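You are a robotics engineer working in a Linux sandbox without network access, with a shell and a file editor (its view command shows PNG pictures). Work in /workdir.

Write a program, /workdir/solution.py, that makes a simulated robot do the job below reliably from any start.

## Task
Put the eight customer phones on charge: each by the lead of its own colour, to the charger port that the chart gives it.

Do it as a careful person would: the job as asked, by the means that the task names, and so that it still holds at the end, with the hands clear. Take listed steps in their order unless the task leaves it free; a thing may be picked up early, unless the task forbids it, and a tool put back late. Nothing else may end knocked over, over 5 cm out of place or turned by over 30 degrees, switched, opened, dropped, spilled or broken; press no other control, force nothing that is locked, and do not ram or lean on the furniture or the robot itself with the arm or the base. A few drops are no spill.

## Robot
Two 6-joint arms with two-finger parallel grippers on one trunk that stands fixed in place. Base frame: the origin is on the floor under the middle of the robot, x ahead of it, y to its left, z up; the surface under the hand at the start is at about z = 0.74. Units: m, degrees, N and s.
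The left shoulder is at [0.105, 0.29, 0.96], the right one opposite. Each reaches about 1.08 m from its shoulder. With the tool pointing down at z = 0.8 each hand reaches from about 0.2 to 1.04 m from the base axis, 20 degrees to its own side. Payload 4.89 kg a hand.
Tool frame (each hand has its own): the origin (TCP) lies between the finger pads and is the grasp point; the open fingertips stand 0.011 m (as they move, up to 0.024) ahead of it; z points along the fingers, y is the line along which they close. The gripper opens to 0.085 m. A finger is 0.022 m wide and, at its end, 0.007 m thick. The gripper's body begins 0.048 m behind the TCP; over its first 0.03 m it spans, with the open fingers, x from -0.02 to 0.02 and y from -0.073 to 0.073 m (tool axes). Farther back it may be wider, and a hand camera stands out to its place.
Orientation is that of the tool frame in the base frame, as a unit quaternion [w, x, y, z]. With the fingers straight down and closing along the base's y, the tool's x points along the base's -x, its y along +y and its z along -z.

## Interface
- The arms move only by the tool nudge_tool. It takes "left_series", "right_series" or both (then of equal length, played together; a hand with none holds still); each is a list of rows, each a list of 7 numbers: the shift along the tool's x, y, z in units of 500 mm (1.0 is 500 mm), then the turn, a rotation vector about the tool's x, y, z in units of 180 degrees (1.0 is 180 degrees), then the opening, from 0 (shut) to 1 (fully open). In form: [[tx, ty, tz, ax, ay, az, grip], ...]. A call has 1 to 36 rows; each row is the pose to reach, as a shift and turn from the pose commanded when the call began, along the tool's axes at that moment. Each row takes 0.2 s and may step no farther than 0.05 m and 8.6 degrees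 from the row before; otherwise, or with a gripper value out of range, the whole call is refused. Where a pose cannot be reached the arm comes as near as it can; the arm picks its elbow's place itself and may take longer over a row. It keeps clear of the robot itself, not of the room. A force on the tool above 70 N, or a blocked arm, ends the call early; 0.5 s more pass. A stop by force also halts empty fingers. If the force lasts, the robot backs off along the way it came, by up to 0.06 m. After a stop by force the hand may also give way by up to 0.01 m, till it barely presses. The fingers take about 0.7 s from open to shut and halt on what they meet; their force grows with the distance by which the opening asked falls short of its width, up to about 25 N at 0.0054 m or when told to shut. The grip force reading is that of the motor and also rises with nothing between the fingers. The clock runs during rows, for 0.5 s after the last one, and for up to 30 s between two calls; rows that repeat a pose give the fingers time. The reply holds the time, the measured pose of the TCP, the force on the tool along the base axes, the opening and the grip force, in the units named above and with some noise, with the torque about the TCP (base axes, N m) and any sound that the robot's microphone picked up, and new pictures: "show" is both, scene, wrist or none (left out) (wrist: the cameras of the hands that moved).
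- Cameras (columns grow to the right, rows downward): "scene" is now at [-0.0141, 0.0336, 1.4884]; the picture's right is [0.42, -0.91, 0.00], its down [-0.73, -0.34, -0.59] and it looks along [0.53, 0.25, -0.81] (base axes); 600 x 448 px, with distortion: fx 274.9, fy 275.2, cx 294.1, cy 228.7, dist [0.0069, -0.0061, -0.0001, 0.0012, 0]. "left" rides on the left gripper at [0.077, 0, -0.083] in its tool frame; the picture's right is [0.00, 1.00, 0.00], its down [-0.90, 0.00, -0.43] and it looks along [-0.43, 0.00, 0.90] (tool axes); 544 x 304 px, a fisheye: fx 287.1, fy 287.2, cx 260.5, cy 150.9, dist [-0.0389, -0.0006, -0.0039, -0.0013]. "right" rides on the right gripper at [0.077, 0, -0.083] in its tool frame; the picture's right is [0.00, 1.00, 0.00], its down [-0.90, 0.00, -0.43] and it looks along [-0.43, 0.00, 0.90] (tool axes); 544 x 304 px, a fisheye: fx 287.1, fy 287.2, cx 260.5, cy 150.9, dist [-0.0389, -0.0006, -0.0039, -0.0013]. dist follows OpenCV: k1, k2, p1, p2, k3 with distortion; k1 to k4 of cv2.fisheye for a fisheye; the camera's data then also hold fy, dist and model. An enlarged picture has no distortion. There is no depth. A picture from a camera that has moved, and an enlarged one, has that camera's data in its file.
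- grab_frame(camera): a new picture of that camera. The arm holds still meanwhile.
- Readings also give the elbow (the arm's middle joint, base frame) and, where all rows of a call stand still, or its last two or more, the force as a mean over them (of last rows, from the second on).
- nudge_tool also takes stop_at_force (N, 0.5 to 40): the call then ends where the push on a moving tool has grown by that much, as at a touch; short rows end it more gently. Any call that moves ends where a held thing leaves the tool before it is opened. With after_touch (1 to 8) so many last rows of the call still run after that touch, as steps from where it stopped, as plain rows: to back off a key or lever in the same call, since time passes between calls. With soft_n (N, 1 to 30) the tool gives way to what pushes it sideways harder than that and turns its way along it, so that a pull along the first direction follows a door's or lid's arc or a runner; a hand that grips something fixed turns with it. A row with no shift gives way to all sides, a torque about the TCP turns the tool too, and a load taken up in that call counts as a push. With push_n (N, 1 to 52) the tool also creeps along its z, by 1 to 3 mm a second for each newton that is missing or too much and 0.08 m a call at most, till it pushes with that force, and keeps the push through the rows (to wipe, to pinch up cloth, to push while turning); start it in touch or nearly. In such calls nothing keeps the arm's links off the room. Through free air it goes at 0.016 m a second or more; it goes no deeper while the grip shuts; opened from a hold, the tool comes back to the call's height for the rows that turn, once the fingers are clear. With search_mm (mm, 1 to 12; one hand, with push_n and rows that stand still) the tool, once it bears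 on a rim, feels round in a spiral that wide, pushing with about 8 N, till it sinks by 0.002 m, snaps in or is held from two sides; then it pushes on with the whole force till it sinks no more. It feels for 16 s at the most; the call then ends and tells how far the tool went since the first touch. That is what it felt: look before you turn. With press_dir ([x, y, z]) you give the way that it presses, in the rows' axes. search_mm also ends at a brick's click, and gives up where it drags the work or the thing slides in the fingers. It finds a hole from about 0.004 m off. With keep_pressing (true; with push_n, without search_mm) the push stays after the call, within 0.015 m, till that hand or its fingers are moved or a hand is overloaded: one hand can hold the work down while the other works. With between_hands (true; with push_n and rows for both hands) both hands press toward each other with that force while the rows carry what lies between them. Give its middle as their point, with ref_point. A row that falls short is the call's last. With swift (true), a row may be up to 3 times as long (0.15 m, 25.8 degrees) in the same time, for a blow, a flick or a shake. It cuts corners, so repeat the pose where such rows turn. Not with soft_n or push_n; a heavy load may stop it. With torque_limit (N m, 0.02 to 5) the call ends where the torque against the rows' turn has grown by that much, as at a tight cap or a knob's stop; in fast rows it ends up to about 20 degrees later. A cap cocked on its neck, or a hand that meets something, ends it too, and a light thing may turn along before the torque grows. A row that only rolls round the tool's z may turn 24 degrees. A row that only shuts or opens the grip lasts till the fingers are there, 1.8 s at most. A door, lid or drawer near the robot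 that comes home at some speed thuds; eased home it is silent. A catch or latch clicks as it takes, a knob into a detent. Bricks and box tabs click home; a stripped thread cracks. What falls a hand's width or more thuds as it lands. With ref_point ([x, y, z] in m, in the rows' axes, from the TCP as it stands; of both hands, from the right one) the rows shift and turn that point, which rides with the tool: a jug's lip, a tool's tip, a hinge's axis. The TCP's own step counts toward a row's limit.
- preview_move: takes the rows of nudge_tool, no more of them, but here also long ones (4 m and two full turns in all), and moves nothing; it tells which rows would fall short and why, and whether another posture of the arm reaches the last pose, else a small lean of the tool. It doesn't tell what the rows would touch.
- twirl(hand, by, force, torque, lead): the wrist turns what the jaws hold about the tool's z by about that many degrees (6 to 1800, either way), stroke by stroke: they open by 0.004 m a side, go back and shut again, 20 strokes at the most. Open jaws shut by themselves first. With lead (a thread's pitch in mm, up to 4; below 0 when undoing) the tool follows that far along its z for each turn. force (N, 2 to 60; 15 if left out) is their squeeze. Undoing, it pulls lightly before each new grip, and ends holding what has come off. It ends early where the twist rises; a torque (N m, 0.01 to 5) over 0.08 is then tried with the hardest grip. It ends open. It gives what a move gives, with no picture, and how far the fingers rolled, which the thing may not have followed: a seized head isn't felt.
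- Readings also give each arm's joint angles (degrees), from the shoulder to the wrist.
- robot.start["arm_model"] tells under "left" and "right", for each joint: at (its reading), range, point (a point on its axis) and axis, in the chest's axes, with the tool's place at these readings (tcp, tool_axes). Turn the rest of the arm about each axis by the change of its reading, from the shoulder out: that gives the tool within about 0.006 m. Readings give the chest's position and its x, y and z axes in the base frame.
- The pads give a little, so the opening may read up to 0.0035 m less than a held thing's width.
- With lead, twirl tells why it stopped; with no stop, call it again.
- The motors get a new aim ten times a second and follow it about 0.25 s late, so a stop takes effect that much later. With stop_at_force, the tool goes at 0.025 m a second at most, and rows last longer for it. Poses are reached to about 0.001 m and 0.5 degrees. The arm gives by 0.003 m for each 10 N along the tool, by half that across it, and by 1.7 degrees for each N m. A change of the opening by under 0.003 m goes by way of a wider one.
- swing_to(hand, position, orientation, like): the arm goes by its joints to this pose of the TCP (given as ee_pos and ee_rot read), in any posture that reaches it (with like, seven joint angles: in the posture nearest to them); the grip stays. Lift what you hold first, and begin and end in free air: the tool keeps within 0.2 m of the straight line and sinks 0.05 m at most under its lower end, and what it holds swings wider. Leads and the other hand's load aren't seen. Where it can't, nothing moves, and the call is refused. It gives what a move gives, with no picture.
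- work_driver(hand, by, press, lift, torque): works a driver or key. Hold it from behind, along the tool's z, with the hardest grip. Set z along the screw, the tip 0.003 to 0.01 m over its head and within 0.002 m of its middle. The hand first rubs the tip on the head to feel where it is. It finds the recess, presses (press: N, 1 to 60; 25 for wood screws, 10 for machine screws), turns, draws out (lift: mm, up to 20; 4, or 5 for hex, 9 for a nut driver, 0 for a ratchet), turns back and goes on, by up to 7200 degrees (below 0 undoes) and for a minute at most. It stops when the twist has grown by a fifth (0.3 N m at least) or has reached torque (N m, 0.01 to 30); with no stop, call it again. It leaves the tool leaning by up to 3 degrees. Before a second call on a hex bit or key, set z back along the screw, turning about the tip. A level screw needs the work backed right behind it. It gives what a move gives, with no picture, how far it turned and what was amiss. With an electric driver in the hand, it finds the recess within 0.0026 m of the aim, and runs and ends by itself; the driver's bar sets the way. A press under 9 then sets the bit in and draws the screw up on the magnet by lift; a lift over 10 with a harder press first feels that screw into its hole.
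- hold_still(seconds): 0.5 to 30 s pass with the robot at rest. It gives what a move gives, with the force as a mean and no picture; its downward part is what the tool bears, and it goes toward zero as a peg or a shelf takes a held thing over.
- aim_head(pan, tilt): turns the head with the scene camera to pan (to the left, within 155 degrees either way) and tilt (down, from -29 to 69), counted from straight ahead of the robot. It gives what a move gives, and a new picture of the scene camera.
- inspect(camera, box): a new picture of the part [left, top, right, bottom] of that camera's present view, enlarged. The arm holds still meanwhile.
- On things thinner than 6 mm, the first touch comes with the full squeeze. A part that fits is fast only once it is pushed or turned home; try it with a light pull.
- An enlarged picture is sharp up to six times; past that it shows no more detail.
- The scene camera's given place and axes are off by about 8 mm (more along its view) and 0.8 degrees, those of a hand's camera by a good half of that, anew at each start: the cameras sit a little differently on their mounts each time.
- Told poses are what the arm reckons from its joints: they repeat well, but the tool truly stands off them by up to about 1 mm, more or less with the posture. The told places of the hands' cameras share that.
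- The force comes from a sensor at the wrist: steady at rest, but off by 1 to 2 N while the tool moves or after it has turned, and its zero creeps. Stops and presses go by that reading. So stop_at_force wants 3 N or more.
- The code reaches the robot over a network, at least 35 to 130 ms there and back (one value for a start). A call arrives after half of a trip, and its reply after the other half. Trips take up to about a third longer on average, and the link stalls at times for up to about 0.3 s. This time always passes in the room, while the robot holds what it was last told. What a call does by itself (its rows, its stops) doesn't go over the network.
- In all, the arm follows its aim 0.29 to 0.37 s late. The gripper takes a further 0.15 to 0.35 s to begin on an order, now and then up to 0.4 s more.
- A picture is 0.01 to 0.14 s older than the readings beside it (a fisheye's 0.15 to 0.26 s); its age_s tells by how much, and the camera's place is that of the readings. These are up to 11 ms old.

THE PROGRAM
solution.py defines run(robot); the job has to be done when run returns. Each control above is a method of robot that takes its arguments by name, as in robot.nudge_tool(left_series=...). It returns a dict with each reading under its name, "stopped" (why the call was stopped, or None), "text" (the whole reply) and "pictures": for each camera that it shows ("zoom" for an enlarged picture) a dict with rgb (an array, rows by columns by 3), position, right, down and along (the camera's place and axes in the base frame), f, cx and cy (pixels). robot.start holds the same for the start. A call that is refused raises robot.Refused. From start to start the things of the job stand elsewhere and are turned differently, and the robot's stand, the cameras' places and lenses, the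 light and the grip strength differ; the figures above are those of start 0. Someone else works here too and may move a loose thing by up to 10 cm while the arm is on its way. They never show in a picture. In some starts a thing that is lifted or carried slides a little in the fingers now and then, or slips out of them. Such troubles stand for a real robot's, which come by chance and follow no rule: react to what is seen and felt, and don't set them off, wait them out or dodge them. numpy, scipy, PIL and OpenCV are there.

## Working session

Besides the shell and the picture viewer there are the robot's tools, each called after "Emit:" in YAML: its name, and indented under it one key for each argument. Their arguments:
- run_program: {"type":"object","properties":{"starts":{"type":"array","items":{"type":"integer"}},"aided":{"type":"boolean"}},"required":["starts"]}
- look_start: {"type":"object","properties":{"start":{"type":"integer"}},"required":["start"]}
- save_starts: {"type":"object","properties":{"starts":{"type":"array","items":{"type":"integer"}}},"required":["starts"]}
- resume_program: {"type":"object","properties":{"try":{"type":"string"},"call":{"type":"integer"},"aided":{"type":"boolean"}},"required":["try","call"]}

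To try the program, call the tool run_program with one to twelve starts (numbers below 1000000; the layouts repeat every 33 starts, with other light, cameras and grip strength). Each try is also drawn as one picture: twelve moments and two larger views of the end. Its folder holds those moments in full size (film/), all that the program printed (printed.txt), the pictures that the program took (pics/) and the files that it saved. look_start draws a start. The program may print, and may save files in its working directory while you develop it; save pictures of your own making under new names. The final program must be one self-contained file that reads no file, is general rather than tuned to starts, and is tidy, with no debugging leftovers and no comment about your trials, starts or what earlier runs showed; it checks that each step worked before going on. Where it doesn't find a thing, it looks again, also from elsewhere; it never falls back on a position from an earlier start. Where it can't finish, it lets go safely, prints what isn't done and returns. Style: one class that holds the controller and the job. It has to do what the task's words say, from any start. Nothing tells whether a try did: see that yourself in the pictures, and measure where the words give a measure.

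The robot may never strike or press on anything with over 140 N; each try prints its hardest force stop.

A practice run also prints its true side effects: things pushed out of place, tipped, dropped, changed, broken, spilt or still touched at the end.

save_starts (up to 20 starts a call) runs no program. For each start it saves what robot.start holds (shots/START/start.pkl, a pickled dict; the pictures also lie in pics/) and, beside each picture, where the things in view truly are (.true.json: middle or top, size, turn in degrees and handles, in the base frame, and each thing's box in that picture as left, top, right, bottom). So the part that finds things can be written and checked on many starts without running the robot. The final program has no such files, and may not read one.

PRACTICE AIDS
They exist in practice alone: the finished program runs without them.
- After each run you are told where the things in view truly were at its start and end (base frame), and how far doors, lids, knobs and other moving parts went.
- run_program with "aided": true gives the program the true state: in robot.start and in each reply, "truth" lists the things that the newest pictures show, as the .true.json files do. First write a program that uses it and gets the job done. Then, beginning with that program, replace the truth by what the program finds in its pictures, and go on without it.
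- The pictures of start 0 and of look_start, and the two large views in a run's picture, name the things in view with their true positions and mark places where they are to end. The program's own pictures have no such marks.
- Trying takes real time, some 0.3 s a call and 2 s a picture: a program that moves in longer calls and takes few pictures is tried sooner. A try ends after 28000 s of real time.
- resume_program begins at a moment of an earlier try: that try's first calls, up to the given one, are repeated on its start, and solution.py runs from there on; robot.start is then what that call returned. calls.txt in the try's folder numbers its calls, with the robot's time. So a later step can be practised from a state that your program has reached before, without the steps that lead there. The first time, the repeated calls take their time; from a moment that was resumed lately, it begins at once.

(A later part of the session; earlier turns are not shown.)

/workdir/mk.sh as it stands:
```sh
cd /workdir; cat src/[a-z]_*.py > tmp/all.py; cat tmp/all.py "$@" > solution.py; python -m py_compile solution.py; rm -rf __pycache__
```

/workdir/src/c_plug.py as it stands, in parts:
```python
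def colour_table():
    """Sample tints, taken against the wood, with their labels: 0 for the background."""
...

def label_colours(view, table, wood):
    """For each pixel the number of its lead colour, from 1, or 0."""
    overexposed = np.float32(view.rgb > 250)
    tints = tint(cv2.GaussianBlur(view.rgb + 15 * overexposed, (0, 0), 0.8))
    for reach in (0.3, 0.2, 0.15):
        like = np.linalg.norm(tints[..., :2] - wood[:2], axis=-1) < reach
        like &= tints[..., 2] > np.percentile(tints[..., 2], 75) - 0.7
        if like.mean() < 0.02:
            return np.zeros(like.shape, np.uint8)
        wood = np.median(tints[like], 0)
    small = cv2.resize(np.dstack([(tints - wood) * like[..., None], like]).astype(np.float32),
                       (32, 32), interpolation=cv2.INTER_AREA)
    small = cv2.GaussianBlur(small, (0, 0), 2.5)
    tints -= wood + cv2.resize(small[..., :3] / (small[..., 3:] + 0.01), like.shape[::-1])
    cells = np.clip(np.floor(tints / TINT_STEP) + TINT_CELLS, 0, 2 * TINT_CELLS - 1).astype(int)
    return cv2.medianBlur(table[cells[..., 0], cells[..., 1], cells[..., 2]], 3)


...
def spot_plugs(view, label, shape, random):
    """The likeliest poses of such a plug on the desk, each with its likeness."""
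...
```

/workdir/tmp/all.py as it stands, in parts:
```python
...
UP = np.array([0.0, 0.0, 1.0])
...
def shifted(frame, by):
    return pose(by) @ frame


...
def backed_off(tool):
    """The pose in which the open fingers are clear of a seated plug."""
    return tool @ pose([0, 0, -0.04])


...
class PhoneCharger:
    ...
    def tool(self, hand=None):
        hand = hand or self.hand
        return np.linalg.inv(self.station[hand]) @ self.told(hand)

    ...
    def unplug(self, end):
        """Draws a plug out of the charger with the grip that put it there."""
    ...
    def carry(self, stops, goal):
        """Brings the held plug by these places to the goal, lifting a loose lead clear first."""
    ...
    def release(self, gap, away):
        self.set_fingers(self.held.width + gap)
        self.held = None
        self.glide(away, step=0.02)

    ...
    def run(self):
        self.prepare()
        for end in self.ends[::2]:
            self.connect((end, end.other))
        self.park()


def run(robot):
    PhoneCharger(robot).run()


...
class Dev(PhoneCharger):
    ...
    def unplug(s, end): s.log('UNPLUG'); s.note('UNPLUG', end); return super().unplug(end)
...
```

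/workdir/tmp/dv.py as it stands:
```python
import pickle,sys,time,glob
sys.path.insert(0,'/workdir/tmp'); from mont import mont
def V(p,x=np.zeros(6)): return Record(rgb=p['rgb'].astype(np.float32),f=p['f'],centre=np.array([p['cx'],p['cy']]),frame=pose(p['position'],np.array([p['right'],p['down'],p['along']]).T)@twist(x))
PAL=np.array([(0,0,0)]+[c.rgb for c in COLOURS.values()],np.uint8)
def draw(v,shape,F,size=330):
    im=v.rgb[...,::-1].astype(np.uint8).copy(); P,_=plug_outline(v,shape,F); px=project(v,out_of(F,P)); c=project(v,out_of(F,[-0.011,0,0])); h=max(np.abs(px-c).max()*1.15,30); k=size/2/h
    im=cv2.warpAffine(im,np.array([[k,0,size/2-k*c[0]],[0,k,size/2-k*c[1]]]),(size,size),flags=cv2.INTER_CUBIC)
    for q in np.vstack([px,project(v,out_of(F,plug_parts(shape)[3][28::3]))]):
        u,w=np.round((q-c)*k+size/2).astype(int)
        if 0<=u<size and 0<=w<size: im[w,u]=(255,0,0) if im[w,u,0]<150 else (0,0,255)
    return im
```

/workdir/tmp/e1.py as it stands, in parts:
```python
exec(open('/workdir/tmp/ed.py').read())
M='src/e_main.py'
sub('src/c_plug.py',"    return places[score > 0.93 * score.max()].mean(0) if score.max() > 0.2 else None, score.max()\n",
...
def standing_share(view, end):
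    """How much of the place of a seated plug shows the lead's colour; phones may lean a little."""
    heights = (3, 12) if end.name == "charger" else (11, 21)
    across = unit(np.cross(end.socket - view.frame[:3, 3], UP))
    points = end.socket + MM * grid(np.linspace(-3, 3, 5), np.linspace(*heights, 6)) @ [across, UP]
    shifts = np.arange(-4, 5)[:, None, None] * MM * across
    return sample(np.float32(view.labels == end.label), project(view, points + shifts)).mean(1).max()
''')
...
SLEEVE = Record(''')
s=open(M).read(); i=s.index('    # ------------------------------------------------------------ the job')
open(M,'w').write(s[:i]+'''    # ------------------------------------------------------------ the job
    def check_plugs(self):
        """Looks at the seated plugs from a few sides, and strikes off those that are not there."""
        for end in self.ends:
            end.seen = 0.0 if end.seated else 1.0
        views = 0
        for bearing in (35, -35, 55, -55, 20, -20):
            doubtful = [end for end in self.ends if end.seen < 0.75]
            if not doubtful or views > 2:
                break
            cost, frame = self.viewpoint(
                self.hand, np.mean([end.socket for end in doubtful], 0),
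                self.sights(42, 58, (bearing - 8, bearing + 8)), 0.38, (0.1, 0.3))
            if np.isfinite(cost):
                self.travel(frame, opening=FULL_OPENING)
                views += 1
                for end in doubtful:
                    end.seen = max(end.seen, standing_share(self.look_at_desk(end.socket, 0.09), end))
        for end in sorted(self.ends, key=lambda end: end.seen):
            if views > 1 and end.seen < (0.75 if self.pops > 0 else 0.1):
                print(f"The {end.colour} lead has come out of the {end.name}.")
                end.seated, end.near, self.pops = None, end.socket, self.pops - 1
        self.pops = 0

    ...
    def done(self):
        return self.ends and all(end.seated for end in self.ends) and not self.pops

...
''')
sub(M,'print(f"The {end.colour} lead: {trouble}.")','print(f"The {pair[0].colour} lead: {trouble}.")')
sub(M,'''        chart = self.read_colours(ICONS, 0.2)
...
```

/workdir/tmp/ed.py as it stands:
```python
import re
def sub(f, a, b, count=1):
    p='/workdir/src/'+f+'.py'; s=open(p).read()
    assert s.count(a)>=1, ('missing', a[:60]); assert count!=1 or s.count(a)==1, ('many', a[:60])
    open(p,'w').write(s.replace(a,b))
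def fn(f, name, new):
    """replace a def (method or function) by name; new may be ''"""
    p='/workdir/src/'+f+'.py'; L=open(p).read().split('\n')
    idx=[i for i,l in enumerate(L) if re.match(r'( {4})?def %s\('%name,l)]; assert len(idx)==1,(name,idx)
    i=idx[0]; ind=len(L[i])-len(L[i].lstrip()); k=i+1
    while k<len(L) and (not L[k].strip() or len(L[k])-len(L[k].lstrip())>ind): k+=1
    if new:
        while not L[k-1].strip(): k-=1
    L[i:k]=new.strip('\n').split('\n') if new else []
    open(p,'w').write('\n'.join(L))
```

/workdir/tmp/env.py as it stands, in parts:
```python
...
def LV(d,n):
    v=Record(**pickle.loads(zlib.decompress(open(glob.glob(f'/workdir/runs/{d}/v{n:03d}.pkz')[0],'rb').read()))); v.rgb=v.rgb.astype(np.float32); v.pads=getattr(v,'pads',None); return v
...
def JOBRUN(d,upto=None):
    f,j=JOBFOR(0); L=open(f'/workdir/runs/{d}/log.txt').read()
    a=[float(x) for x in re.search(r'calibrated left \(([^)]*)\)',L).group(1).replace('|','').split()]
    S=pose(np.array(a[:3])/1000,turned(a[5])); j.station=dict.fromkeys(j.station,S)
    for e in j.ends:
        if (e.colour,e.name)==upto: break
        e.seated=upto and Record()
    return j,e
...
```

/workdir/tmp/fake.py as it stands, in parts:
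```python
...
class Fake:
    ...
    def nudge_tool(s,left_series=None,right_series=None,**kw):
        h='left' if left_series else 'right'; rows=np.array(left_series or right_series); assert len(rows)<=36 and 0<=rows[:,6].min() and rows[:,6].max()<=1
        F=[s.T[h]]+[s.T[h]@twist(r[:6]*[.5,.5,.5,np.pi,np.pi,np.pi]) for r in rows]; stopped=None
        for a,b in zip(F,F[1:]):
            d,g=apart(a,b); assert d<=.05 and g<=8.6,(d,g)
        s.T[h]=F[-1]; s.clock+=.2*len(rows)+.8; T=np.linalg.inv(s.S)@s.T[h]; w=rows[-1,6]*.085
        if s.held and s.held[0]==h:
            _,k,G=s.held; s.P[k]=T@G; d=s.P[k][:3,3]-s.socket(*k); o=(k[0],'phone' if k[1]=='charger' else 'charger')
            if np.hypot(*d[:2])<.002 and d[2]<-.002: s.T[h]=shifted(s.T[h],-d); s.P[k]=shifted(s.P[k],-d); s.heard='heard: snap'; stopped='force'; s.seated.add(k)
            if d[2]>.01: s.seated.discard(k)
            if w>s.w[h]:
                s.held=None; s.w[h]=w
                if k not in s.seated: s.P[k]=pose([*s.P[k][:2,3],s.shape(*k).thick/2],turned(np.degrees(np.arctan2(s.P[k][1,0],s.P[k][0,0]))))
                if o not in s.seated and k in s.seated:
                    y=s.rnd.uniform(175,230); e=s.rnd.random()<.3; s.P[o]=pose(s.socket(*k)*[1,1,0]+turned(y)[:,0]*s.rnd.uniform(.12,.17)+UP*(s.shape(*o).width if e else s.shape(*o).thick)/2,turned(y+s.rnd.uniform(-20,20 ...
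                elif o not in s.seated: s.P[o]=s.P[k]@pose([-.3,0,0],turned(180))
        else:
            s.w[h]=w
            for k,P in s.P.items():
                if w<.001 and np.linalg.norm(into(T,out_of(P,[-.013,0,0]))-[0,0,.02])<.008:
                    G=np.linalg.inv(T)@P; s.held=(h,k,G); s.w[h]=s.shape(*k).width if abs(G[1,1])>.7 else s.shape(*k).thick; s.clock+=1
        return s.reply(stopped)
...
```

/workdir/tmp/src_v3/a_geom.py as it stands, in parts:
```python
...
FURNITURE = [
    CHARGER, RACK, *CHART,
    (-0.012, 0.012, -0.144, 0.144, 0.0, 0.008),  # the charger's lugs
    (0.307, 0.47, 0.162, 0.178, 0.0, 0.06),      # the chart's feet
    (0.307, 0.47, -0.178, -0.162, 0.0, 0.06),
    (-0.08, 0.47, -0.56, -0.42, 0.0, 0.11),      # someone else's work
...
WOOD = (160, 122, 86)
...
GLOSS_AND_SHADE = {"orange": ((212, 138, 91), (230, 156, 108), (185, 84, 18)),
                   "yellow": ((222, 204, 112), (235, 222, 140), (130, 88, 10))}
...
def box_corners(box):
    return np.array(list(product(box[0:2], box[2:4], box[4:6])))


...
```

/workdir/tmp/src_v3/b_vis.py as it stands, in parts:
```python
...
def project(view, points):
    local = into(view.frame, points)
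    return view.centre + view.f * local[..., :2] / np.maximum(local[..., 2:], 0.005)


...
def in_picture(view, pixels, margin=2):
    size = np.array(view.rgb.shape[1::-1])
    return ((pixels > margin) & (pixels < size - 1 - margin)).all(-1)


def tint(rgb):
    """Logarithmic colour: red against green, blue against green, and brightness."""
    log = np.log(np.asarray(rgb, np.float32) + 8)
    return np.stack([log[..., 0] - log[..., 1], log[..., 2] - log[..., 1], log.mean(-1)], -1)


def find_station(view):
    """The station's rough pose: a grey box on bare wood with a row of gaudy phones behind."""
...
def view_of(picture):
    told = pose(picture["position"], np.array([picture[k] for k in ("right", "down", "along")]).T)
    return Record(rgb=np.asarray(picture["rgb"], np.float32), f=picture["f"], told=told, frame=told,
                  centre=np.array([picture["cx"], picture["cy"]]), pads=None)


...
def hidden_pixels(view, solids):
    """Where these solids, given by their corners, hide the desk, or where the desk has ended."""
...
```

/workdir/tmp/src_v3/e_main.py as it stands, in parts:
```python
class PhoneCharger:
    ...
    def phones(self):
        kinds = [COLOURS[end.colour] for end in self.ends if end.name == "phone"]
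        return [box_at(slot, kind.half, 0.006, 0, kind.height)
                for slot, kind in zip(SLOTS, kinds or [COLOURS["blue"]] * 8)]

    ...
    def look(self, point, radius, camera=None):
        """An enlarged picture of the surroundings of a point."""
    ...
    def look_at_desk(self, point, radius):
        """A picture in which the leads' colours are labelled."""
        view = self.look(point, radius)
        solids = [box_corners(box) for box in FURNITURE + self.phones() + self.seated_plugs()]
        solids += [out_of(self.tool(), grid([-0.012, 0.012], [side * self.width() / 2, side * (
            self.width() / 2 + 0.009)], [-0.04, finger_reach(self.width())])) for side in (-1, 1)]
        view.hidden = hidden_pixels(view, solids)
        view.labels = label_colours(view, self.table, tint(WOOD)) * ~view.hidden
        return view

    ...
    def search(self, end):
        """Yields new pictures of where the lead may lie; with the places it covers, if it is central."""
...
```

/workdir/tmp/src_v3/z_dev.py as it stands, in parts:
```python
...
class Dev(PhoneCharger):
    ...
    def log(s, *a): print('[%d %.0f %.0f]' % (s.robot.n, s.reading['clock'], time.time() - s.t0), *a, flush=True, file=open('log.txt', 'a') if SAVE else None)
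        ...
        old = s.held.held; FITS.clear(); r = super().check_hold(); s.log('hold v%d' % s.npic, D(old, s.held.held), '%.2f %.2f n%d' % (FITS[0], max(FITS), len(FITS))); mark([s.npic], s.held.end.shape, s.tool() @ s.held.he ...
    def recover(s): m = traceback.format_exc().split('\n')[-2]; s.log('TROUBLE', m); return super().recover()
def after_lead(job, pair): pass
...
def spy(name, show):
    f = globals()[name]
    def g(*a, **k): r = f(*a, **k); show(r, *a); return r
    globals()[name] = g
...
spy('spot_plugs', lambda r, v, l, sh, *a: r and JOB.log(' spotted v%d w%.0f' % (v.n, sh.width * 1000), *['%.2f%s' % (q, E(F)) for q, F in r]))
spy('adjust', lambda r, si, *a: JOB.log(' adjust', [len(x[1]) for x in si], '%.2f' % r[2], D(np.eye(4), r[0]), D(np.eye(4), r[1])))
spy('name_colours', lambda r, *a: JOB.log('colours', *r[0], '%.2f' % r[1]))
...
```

```bash
cd /workdir && sed -i -E "s#'src/(c_plug|a_geom)\.py'#'\1'#g; s#^M='src/e_main.py'#M='e_main'#; s#s=open\(M\)#M='src/e_main.py'; s=open(M)#; s#^sub\(M,'print#M='e_main'; sub(M,'print#" tmp/e1.py && python tmp/e1.py && python - <<'E'
exec(open('/workdir/tmp/ed.py').read())
sub('z_dev',"    def recover(s):","""    def check_plugs(s):
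        s.log('CHECK pops', s.pops); super().check_plugs(); s.log('seen', *['%.2f' % e.seen for e in s.ends], 'v%d' % s.npic)
    def clear_socket(s, *a):
        v = s.look(s.held.end.socket, 0.035); s.log('miss v%d' % v.n); super().clear_socket(*a)
    def recover(s):""")
sub('z_dev',"spy('adjust'","spy('spot_socket', lambda r, v, p, *a: JOB.log('socket v%d' % v.n, None if r is None else ((r - p) * 1000).round(1)))\nspy('adjust'")
sub('z_dev',"s.log('TROUBLE', m);","s.log('TROUBLE', m); s.notes.append('T:' + '_'.join(m.split()[1:5]));")
E
sed -i "s/if d\[2\]>.01: s.seated.discard(k)/if d[2]>.01 and k in s.seated: s.seated.discard(k); s.heard='heard: pop'/" tmp/fake.py
time python tmp/sim.py 7 > tmp/o.txt; grep -v -e ' mv ' -e spotted -e adjust tmp/o.txt | tail -22 | cut -c1-200
```

```text
[885 1294 92] survey [-0.26 -0.27  0.  ] 350
[887 1297 92] survey [-0.09  0.21  0.  ] 351
[889 1300 92] survey [0.19 0.21 0.  ] 352
[891 1303 92] survey [-0.26  0.24  0.  ] 353
The purple lead was not found where it can be gripped.
[891 1303 92] FAILED purple
[891 1303 92] ===== pink
[893 1305 93] survey [ 0.   -0.04  0.  ] 354
[895 1307 93] survey [-0.19  0.    0.  ] 355
[897 1309 93] survey [-0.08 -0.24  0.  ] 356
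[899 1312 93] survey [0.25 0.   0.  ] 357
[901 1314 93] survey [ 0.19 -0.23  0.  ] 358
[903 1317 93] survey [-0.09  0.21  0.  ] 359
[905 1320 94] survey [0.19 0.21 0.  ] 360
[907 1324 94] survey [-0.26 -0.27  0.  ] 361
[909 1327 94] survey [-0.26  0.24  0.  ] 362
The pink lead was not found where it can be gripped.
[909 1327 94] FAILED pink
[909 1327 94] CHECK pops 0
[909 1327 94] seen 1.00 1.00 1.00 1.00 1.00 1.00 1.00 1.00 1.00 1.00 1.00 1.00 1.00 1.00 1.00 1.00 v362
Not done: the red lead to the charger, the red lead to the phone, the blue lead to the charger, the blue lead to the phone, the yellow lead to the charger, the yellow lead to the phone, the green lead
[910 1330 94] END seated 0 pics 362 real 94 UNPLUG:rech UNPLUG:rech lay:blph lay:puph
real	1m34.378s
user	1m32.395s
sys	0m2.233s
```

```bash
cd /workdir && grep -v -e ' mv ' -e spotted -e adjust -e survey tmp/o.txt | grep -e CHECK -e seen -e TROUBLE -e UNPL -e FAIL -e DONE| head -16 | cut -c1-200; grep -v -e ' mv '  -e adjust tmp/o.txt | sed -n 14,36p | cut -c1-200
```

```text
[60 91 9] UNPLUG
[94 149 13] UNPLUG
[135 221 17] DONE red
[195 325 24] DONE blue
[241 402 30] DONE yellow
[273 459 34] DONE green
[306 519 38] DONE white
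[343 584 43] DONE orange
[390 663 49] DONE purple
[423 726 53] DONE pink
[423 726 53] CHECK pops 0
[474 735 58] seen 0.00 0.00 0.00 0.00 0.00 0.00 0.00 0.00 0.00 0.00 0.00 0.00 0.00 0.00 0.00 0.00 v146
[493 761 59] FAILED red
[511 785 61] FAILED blue
[529 810 62] FAILED yellow
[547 836 64] FAILED green
[27 37 4] lay out
[33 51 5] line up red charger (-235.7 9.9 4.5 | -118 0 0)
[37 55 6] measured [13, 14] (-227.5 8.9 4.8 | -78 0 -0) 0.99
[39 58 7] measured [13, 14, 15] (-227.6 8.9 4.7 | -78 0 -0) 0.99
[39 58 7] GRIP charger left direct 1 slope 35 side 1 width 17 open 31 crowd 0.00 flaw 0.0 skew -0 sw 0 cost 0.4
[42 62 7] landing 190
[45 71 8] hold v16 (0.0 -0.0 0.0 | -0.0 -0.0 -0.0) 0.43 0.51 n21
[47 77 8] PUSH True calls 2 (-0.1 0.0 0.2 | -0.0 0.0 -0.0)
[52 84 8] survey [-0.19  0.04  0.  ] 17
[52 84 8]  spotted v17 w13 0.52(-116.1 58.9 5.0 | -164 0 90)
[54 85 8] survey [-0.19  0.    0.  ] 18
[54 85 8]  spotted v18 w13 0.52(-116.1 59.0 5.0 | -163 0 90)
[56 87 9] survey [-0.09  0.21  0.  ] 19
[58 89 9] survey [0.19 0.21 0.  ] 20
[60 91 9] survey [0.25 0.   0.  ] 21
[60 91 9] UNPLUG
[65 102 9] lay out
[69 113 10] line up red charger (-232.1 -44.7 4.5 | -93 0 0)
[73 116 11] measured [22, 23] (-232.2 -44.6 4.8 | -93 0 -0) 1.00
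[73 116 11] GRIP charger left direct 1 slope 42 side 1 width 17 open 31 crowd 0.00 flaw 0.0 skew -0 sw 0 cost 0.3
[76 121 11] landing 190
[79 129 12] hold v24 (-0.0 0.0 0.0 | 0.0 0.0 -0.0) 0.35 0.45 n21
[81 134 12] PUSH True calls 2 (-0.1 -0.1 0.4 | -0.0 -0.1 -0.0)
```

```bash
cd /workdir && python - <<'E'
exec(open('/workdir/tmp/ed.py').read())
sub('e_main','''                    end.seen = max(end.seen, standing_share(self.look_at_desk(end.socket, 0.09), end))
''','''                    if view is None or not in_picture(view, project(view, end.socket), 80):
                        view = self.look(end.socket - [0, 0.04, 0], 0.11)
                        view.labels = label_colours(view, self.table, tint(WOOD))
                    end.seen = max(end.seen, standing_share(view, end))
''')
sub('e_main',"                views += 1\n","                view, views = None, views + 1\n")
E
cat > tmp/t9.py <<'E'
exec(open('tmp/env.py').read())
T=colour_table(); G=dict(GLOSS_AND_SHADE); GLOSS_AND_SHADE.clear(); T0=colour_table()
for d in ['010_start0','010_start1','010_start5','010_start12']:
    L=open(f'runs/{d}/log.txt').read(); j,_=JOBRUN(d)
    best={}
    for n in re.findall(r'final hand v(\d+)',L):
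        v=LV(d,int(n)); v.labels=label_colours(v,T,tint(WOOD))
        for k,e in enumerate(j.ends): best[k]=max(best.get(k,0),standing_share(v,e))
    print(d,*['%.2f'%best[k] for k in range(16)])
    out=[]; col=None; last=None
    for l in L.split('\n'):
        if '=====' in l: col=l.split()[-1]
        if m:=re.search(r'survey \[.*\] (\d+)$',l): last=int(m.group(1))
        if (m:=re.search(r'line up (\w+) (\w+) \((\S+) (\S+)',l)) and last:
            v=LV(d,last); last=None; e=[e for e in j.ends if (e.colour,e.name)==m.group(1,2)][0]; r=[]
            for t in (T0,T):
                v.labels=label_colours(v,t,tint(WOOD))*~v.hidden
                r.append(max([q for q,F in spot_plugs(v,e.label,e.shape,j.random) if np.hypot(F[0,3]*1000-float(m.group(3)),F[1,3]*1000-float(m.group(4)))<10],default=0))
            if max(r)>0 and (min(r)<.85 or abs(r[0]-r[1])>.03): out.append('%s%s %.2f>%.2f'%(col[:2],e.name[0],*r))
    print(*out)
E
python tmp/t9.py
```

```text
010_start0 1.00 1.00 1.00 0.98 1.00 1.00 1.00 1.00 1.00 0.00 1.00 0.91 1.00 0.93 1.00 0.00
rep 0.00>0.75
010_start1 1.00 1.00 1.00 0.99 0.67 1.00 1.00 1.00 1.00 0.00 1.00 0.92 1.00 1.00 1.00 0.00

010_start5 0.00 1.00 0.00 1.00 1.00 0.90 0.00 1.00 1.00 0.27 1.00 1.00 1.00 0.00 1.00 0.00
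orc 0.75>0.75 orc 0.79>0.94 pup 0.83>0.83
010_start12 1.00 1.00 1.00 1.00 0.80 1.00 1.00 1.00 1.00 1.00 1.00 1.00 1.00 0.96 0.00 0.00
```

```bash
cd /workdir && python - <<'E'
exec(open('/workdir/tmp/ed.py').read())
sub('e_main','''                        view = self.look(end.socket - [0, 0.04, 0], 0.11)
                        view.labels = label_colours(view, self.table, tint(WOOD))
''','''                        view = self.look_at_desk(end.socket - [0, 0.04, 0], 0.13)
''')
sub('e_main','''        view.labels = label_colours(view, self.table, tint(WOOD)) * ~view.hidden
''','''        view.colours = label_colours(view, self.table)
        view.labels = view.colours * ~view.hidden
''')
sub('c_plug','def label_colours(view, table, wood):','def label_colours(view, table):')
sub('c_plug','''    for reach in (0.3, 0.2, 0.15):
        like = np.linalg.norm(tints[..., :2] - wood[:2], axis=-1) < reach
        like &= tints[..., 2] > np.percentile(tints[..., 2], 75) - 0.7
''','''    wood, desk = tint(WOOD), ~view.hidden | (view.hidden.mean() > 0.95)
    for reach in (0.3, 0.2, 0.15):
        like = desk & (np.linalg.norm(tints[..., :2] - wood[:2], axis=-1) < reach)
        like &= tints[..., 2] > np.percentile(tints[desk, 2], 75) - 0.7
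''')
sub('c_plug','np.float32(view.labels == end.label)','np.float32(view.colours == end.label)')
E
cat > tmp/t9.py <<'E'
exec(open('tmp/env.py').read())
T=colour_table()
for d in ['010_start0','010_start1','010_start5','010_start12','011_start7','011_start14']:
    L=open(f'runs/{d}/log.txt').read(); j,_=JOBRUN(d)
    best={}
    for n in re.findall(r'final hand v(\d+)',L):
        v=LV(d,int(n)); v.hidden=hidden_pixels(v,[box_corners(b) for b in FURNITURE+j.phones()]); v.colours=label_colours(v,T)
        for k,e in enumerate(j.ends): best[k]=max(best.get(k,0),standing_share(v,e))
    print(d,*['%.2f'%best[k] for k in best])
    out=[]; col=None; last=None
    for l in L.split('\n'):
        if '=====' in l: col=l.split()[-1]
        if m:=re.search(r'survey \[.*\] (\d+)$',l): last=int(m.group(1))
        if (m:=re.search(r'line up (\w+) (\w+) \((\S+) (\S+)',l)) and last:
            v=LV(d,last); last=None; e=[e for e in j.ends if (e.colour,e.name)==m.group(1,2)][0]; r=[]
            for t in (0,1):
                if t: v.labels=label_colours(v,T)*~v.hidden
                r.append(max([q for q,F in spot_plugs(v,e.label,e.shape,j.random) if np.hypot(F[0,3]*1000-float(m.group(3)),F[1,3]*1000-float(m.group(4)))<10],default=0))
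            if max(r)>0 and (min(r)<.85 or abs(r[0]-r[1])>.03): out.append('%s%s %.2f>%.2f'%(col[:2],e.name[0],*r))
    print(*out)
E
python tmp/t9.py; python - <<'E'
import pickle
L=pickle.load(open('/workdir/tmp/layouts.pkl','rb'))
print(*['%d:(%.2f %.2f)'%(n,*L[n][0][:2,3]) for n in range(33)])
E
```

```text
010_start0 1.00 1.00 1.00 1.00 1.00 1.00 1.00 1.00 1.00 1.00 1.00 0.91 1.00 1.00 1.00 1.00

010_start1 1.00 1.00 1.00 1.00 0.67 1.00 1.00 1.00 1.00 1.00 1.00 0.91 1.00 1.00 1.00 1.00

010_start5 0.00 1.00 0.00 1.00 1.00 0.87 0.00 1.00 1.00 1.00 1.00 1.00 1.00 0.00 1.00 1.00
orc 0.75>0.75 orc 0.85>0.94 pup 0.83>0.83
010_start12 1.00 1.00 1.00 1.00 0.80 1.00 1.00 1.00 1.00 1.00 1.00 1.00 1.00 1.00 0.00 1.00

011_start7

011_start14

0:(0.53 0.20) 1:(0.68 0.25) 2:(0.63 0.20) 3:(0.68 0.20) 4:(0.53 0.30) 5:(0.53 0.30) 6:(0.63 0.25) 7:(0.58 0.30) 8:(0.68 0.30) 9:(0.58 0.25) 10:(0.53 0.30) 11:(0.58 0.20) 12:(0.63 0.35) 13:(0.58 0.25) 14:(0.53 0.25) 15:(0.53 0.25) 16:(0.63 0.25) 17:(0.63 0.25) 18:(0.53 0.25) 19:(0.63 0.20) 20:(0.63 0.30) 21:(0.53 0.35) 22:(0.63 0.20) 23:(0.63 0.35) 24:(0.63 0.20) 25:(0.53 0.20) 26:(0.53 0.20) 27:(0.53 0.25) 28:(0.63 0.20) 29:(0.58 0.35) 30:(0.53 0.20) 31:(0.58 0.25) 32:(0.58 0.30)
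```

```bash
cd /workdir && cat > tmp/main.py <<'E'
LIMIT = 1500
def after_lead(job, pair):
    if job.robot.n > getattr(job, 'shot', 0): v = job.look(np.array([0.02, 0.0, 0.1]), 0.3, 'scene'); job.log('scene v%d' % v.n); job.shot = job.robot.n
def main(job):
    global LIMIT
    try: job.run()
    except TimeoutError: job.log('TIMEOUT'); job.notes.append('TIMEOUT')
    v = job.look(np.array((0.05, 0, 0.1)), 0.2, 'scene'); job.log('final scene v%d' % v.n); job.notes.append('|%.0f|' % job.reading['clock'])
    if job.done() and job.reading['clock'] < 950:
        LIMIT = job.reading['clock'] + 260
        end = job.ends[job.robot.n % 16]; grip = end.seated; job.log('===== SABOTAGE', end.colour, end.name)
        job.unplug(end)
        job.carry([job.tool()[:3, 3] + 0.02 * UP], shifted(job.tool(), [-0.1 if end.name == 'phone' else -0.005, 0, 0])); job.release(0.01, backed_off(job.tool())); job.withdraw()
        end.seated, job.pops = grip, 1
        try: job.run()
        except TimeoutError: job.log('TIMEOUT'); job.notes.append('TIMEOUT')
        v = job.look(np.array((0.05, 0, 0.1)), 0.2, 'scene'); job.log('repair scene v%d' % v.n)
E
cat > tmp/sim.py <<'E'
import glob,sys
exec(compile(''.join(open(f).read() for f in sorted(glob.glob('/workdir/src/[a-z]_*.py'))),'/workdir/tmp/all.py','exec'))
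exec(open('/workdir/tmp/fake.py').read()); exec(open('/workdir/tmp/main.py').read())
SAVE=False
for n in sys.argv[1:]:
    print('START',n); run(Fake(int(n)%33,int(n)//33))
E
sh mk.sh tmp/main.py; (python tmp/sim.py 3 > tmp/o2.txt &  python tmp/sim.py 8 > tmp/o.txt; wait); for f in o o2; do grep -e CHECK -e seen -e TROUBLE -e UNPL -e FAIL -e SABO -e END -e '^[A-Z]' -e Error -e File tmp/$f.txt| head -20 | cut -c1-200; done
```

```text
START 8
[385 627 43] CHECK pops 0
[397 630 44] seen 1.00 1.00 1.00 1.00 1.00 1.00 1.00 1.00 1.00 1.00 1.00 1.00 1.00 1.00 1.00 1.00 v104
All eight phones are on charge.
[399 633 44] ===== SABOTAGE pink phone
[399 633 44] UNPLUG
[408 650 44] CHECK pops 1
The pink lead has come out of the phone.
[425 659 45] seen 1.00 1.00 1.00 1.00 1.00 1.00 1.00 1.00 1.00 1.00 1.00 1.00 1.00 1.00 1.00 0.56 v119
[438 673 46] UNPLUG
[480 750 50] CHECK pops 0
[489 753 51] seen 1.00 1.00 1.00 1.00 1.00 1.00 1.00 1.00 1.00 1.00 1.00 1.00 1.00 1.00 1.00 1.00 v142
All eight phones are on charge.
[491 756 51] END seated 16 pics 143 real 51 lay:reph lay:grph lay:orph lay:piph |633| UNPLUG:piph UNPLUG:pich
START 3
Trouble: the colours of the chart or the phones were not made out.
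[7 5 2] TROUBLE RuntimeError: the colours of the chart or the phones were not made out
Trouble: the colours of the chart or the phones were not made out.
[15 8 7] TROUBLE RuntimeError: the colours of the chart or the phones were not made out
Trouble: the colours of the chart or the phones were not made out.
[23 10 11] TROUBLE RuntimeError: the colours of the chart or the phones were not made out
Trouble: the colours of the chart or the phones were not made out.
[31 13 15] TROUBLE RuntimeError: the colours of the chart or the phones were not made out
Not done: all leads
[33 14 15] END seated 0 pics 13 real 15 T:the_colours_of_the T:the_colours_of_the T:the_colours_of_the T:the_colours_of_the |14|
```

```bash
cd /workdir && cat > tmp/t10.py <<'E'
exec(open('tmp/env.py').read())
L=pickle.load(open('/workdir/tmp/layouts.pkl','rb')); out=[]
for n in range(33):
    s=pickle.load(open(f'shots/{n}/start.pkl','rb')); S,q=find_station(view_of(s['pictures']['scene']))
    g=np.round((S[:2,3]-[.528,.204])/.05)*.05+[.528,.204]; L[n][0][:2,3]=g; out.append('%d:(%.2f %.2f|%.0f %.2f)'%(n,*g,np.abs(g-S[:2,3]).max()*1000,q))
pickle.dump(L,open('/workdir/tmp/layouts.pkl','wb')); print(*out)
E
python tmp/t10.py
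```

```text
0:(0.53 0.20|24 0.85) 1:(0.68 0.25|17 0.88) 2:(0.63 0.20|9 0.87) 3:(0.68 0.15|21 0.85) 4:(0.53 0.30|13 0.83) 5:(0.53 0.30|18 0.84) 6:(0.63 0.25|22 0.87) 7:(0.58 0.30|22 0.84) 8:(0.68 0.30|19 0.87) 9:(0.58 0.25|9 0.84) 10:(0.53 0.25|21 0.86) 11:(0.58 0.20|9 0.86) 12:(0.63 0.35|24 0.86) 13:(0.58 0.25|9 0.85) 14:(0.53 0.20|23 0.83) 15:(0.53 0.25|12 0.83) 16:(0.63 0.25|12 0.87) 17:(0.63 0.25|9 0.86) 18:(0.53 0.25|12 0.89) 19:(0.63 0.20|18 0.84) 20:(0.63 0.30|14 0.84) 21:(0.53 0.35|9 0.87) 22:(0.63 0.20|14 0.86) 23:(0.63 0.35|14 0.86) 24:(0.63 0.20|14 0.82) 25:(0.53 0.20|4 0.86) 26:(0.53 0.20|13 0.87) 27:(0.53 0.25|17 0.87) 28:(0.63 0.20|9 0.85) 29:(0.58 0.35|23 0.88) 30:(0.53 0.20|11 0.85) 31:(0.58 0.25|14 0.86) 32:(0.58 0.25|21 0.86)
```

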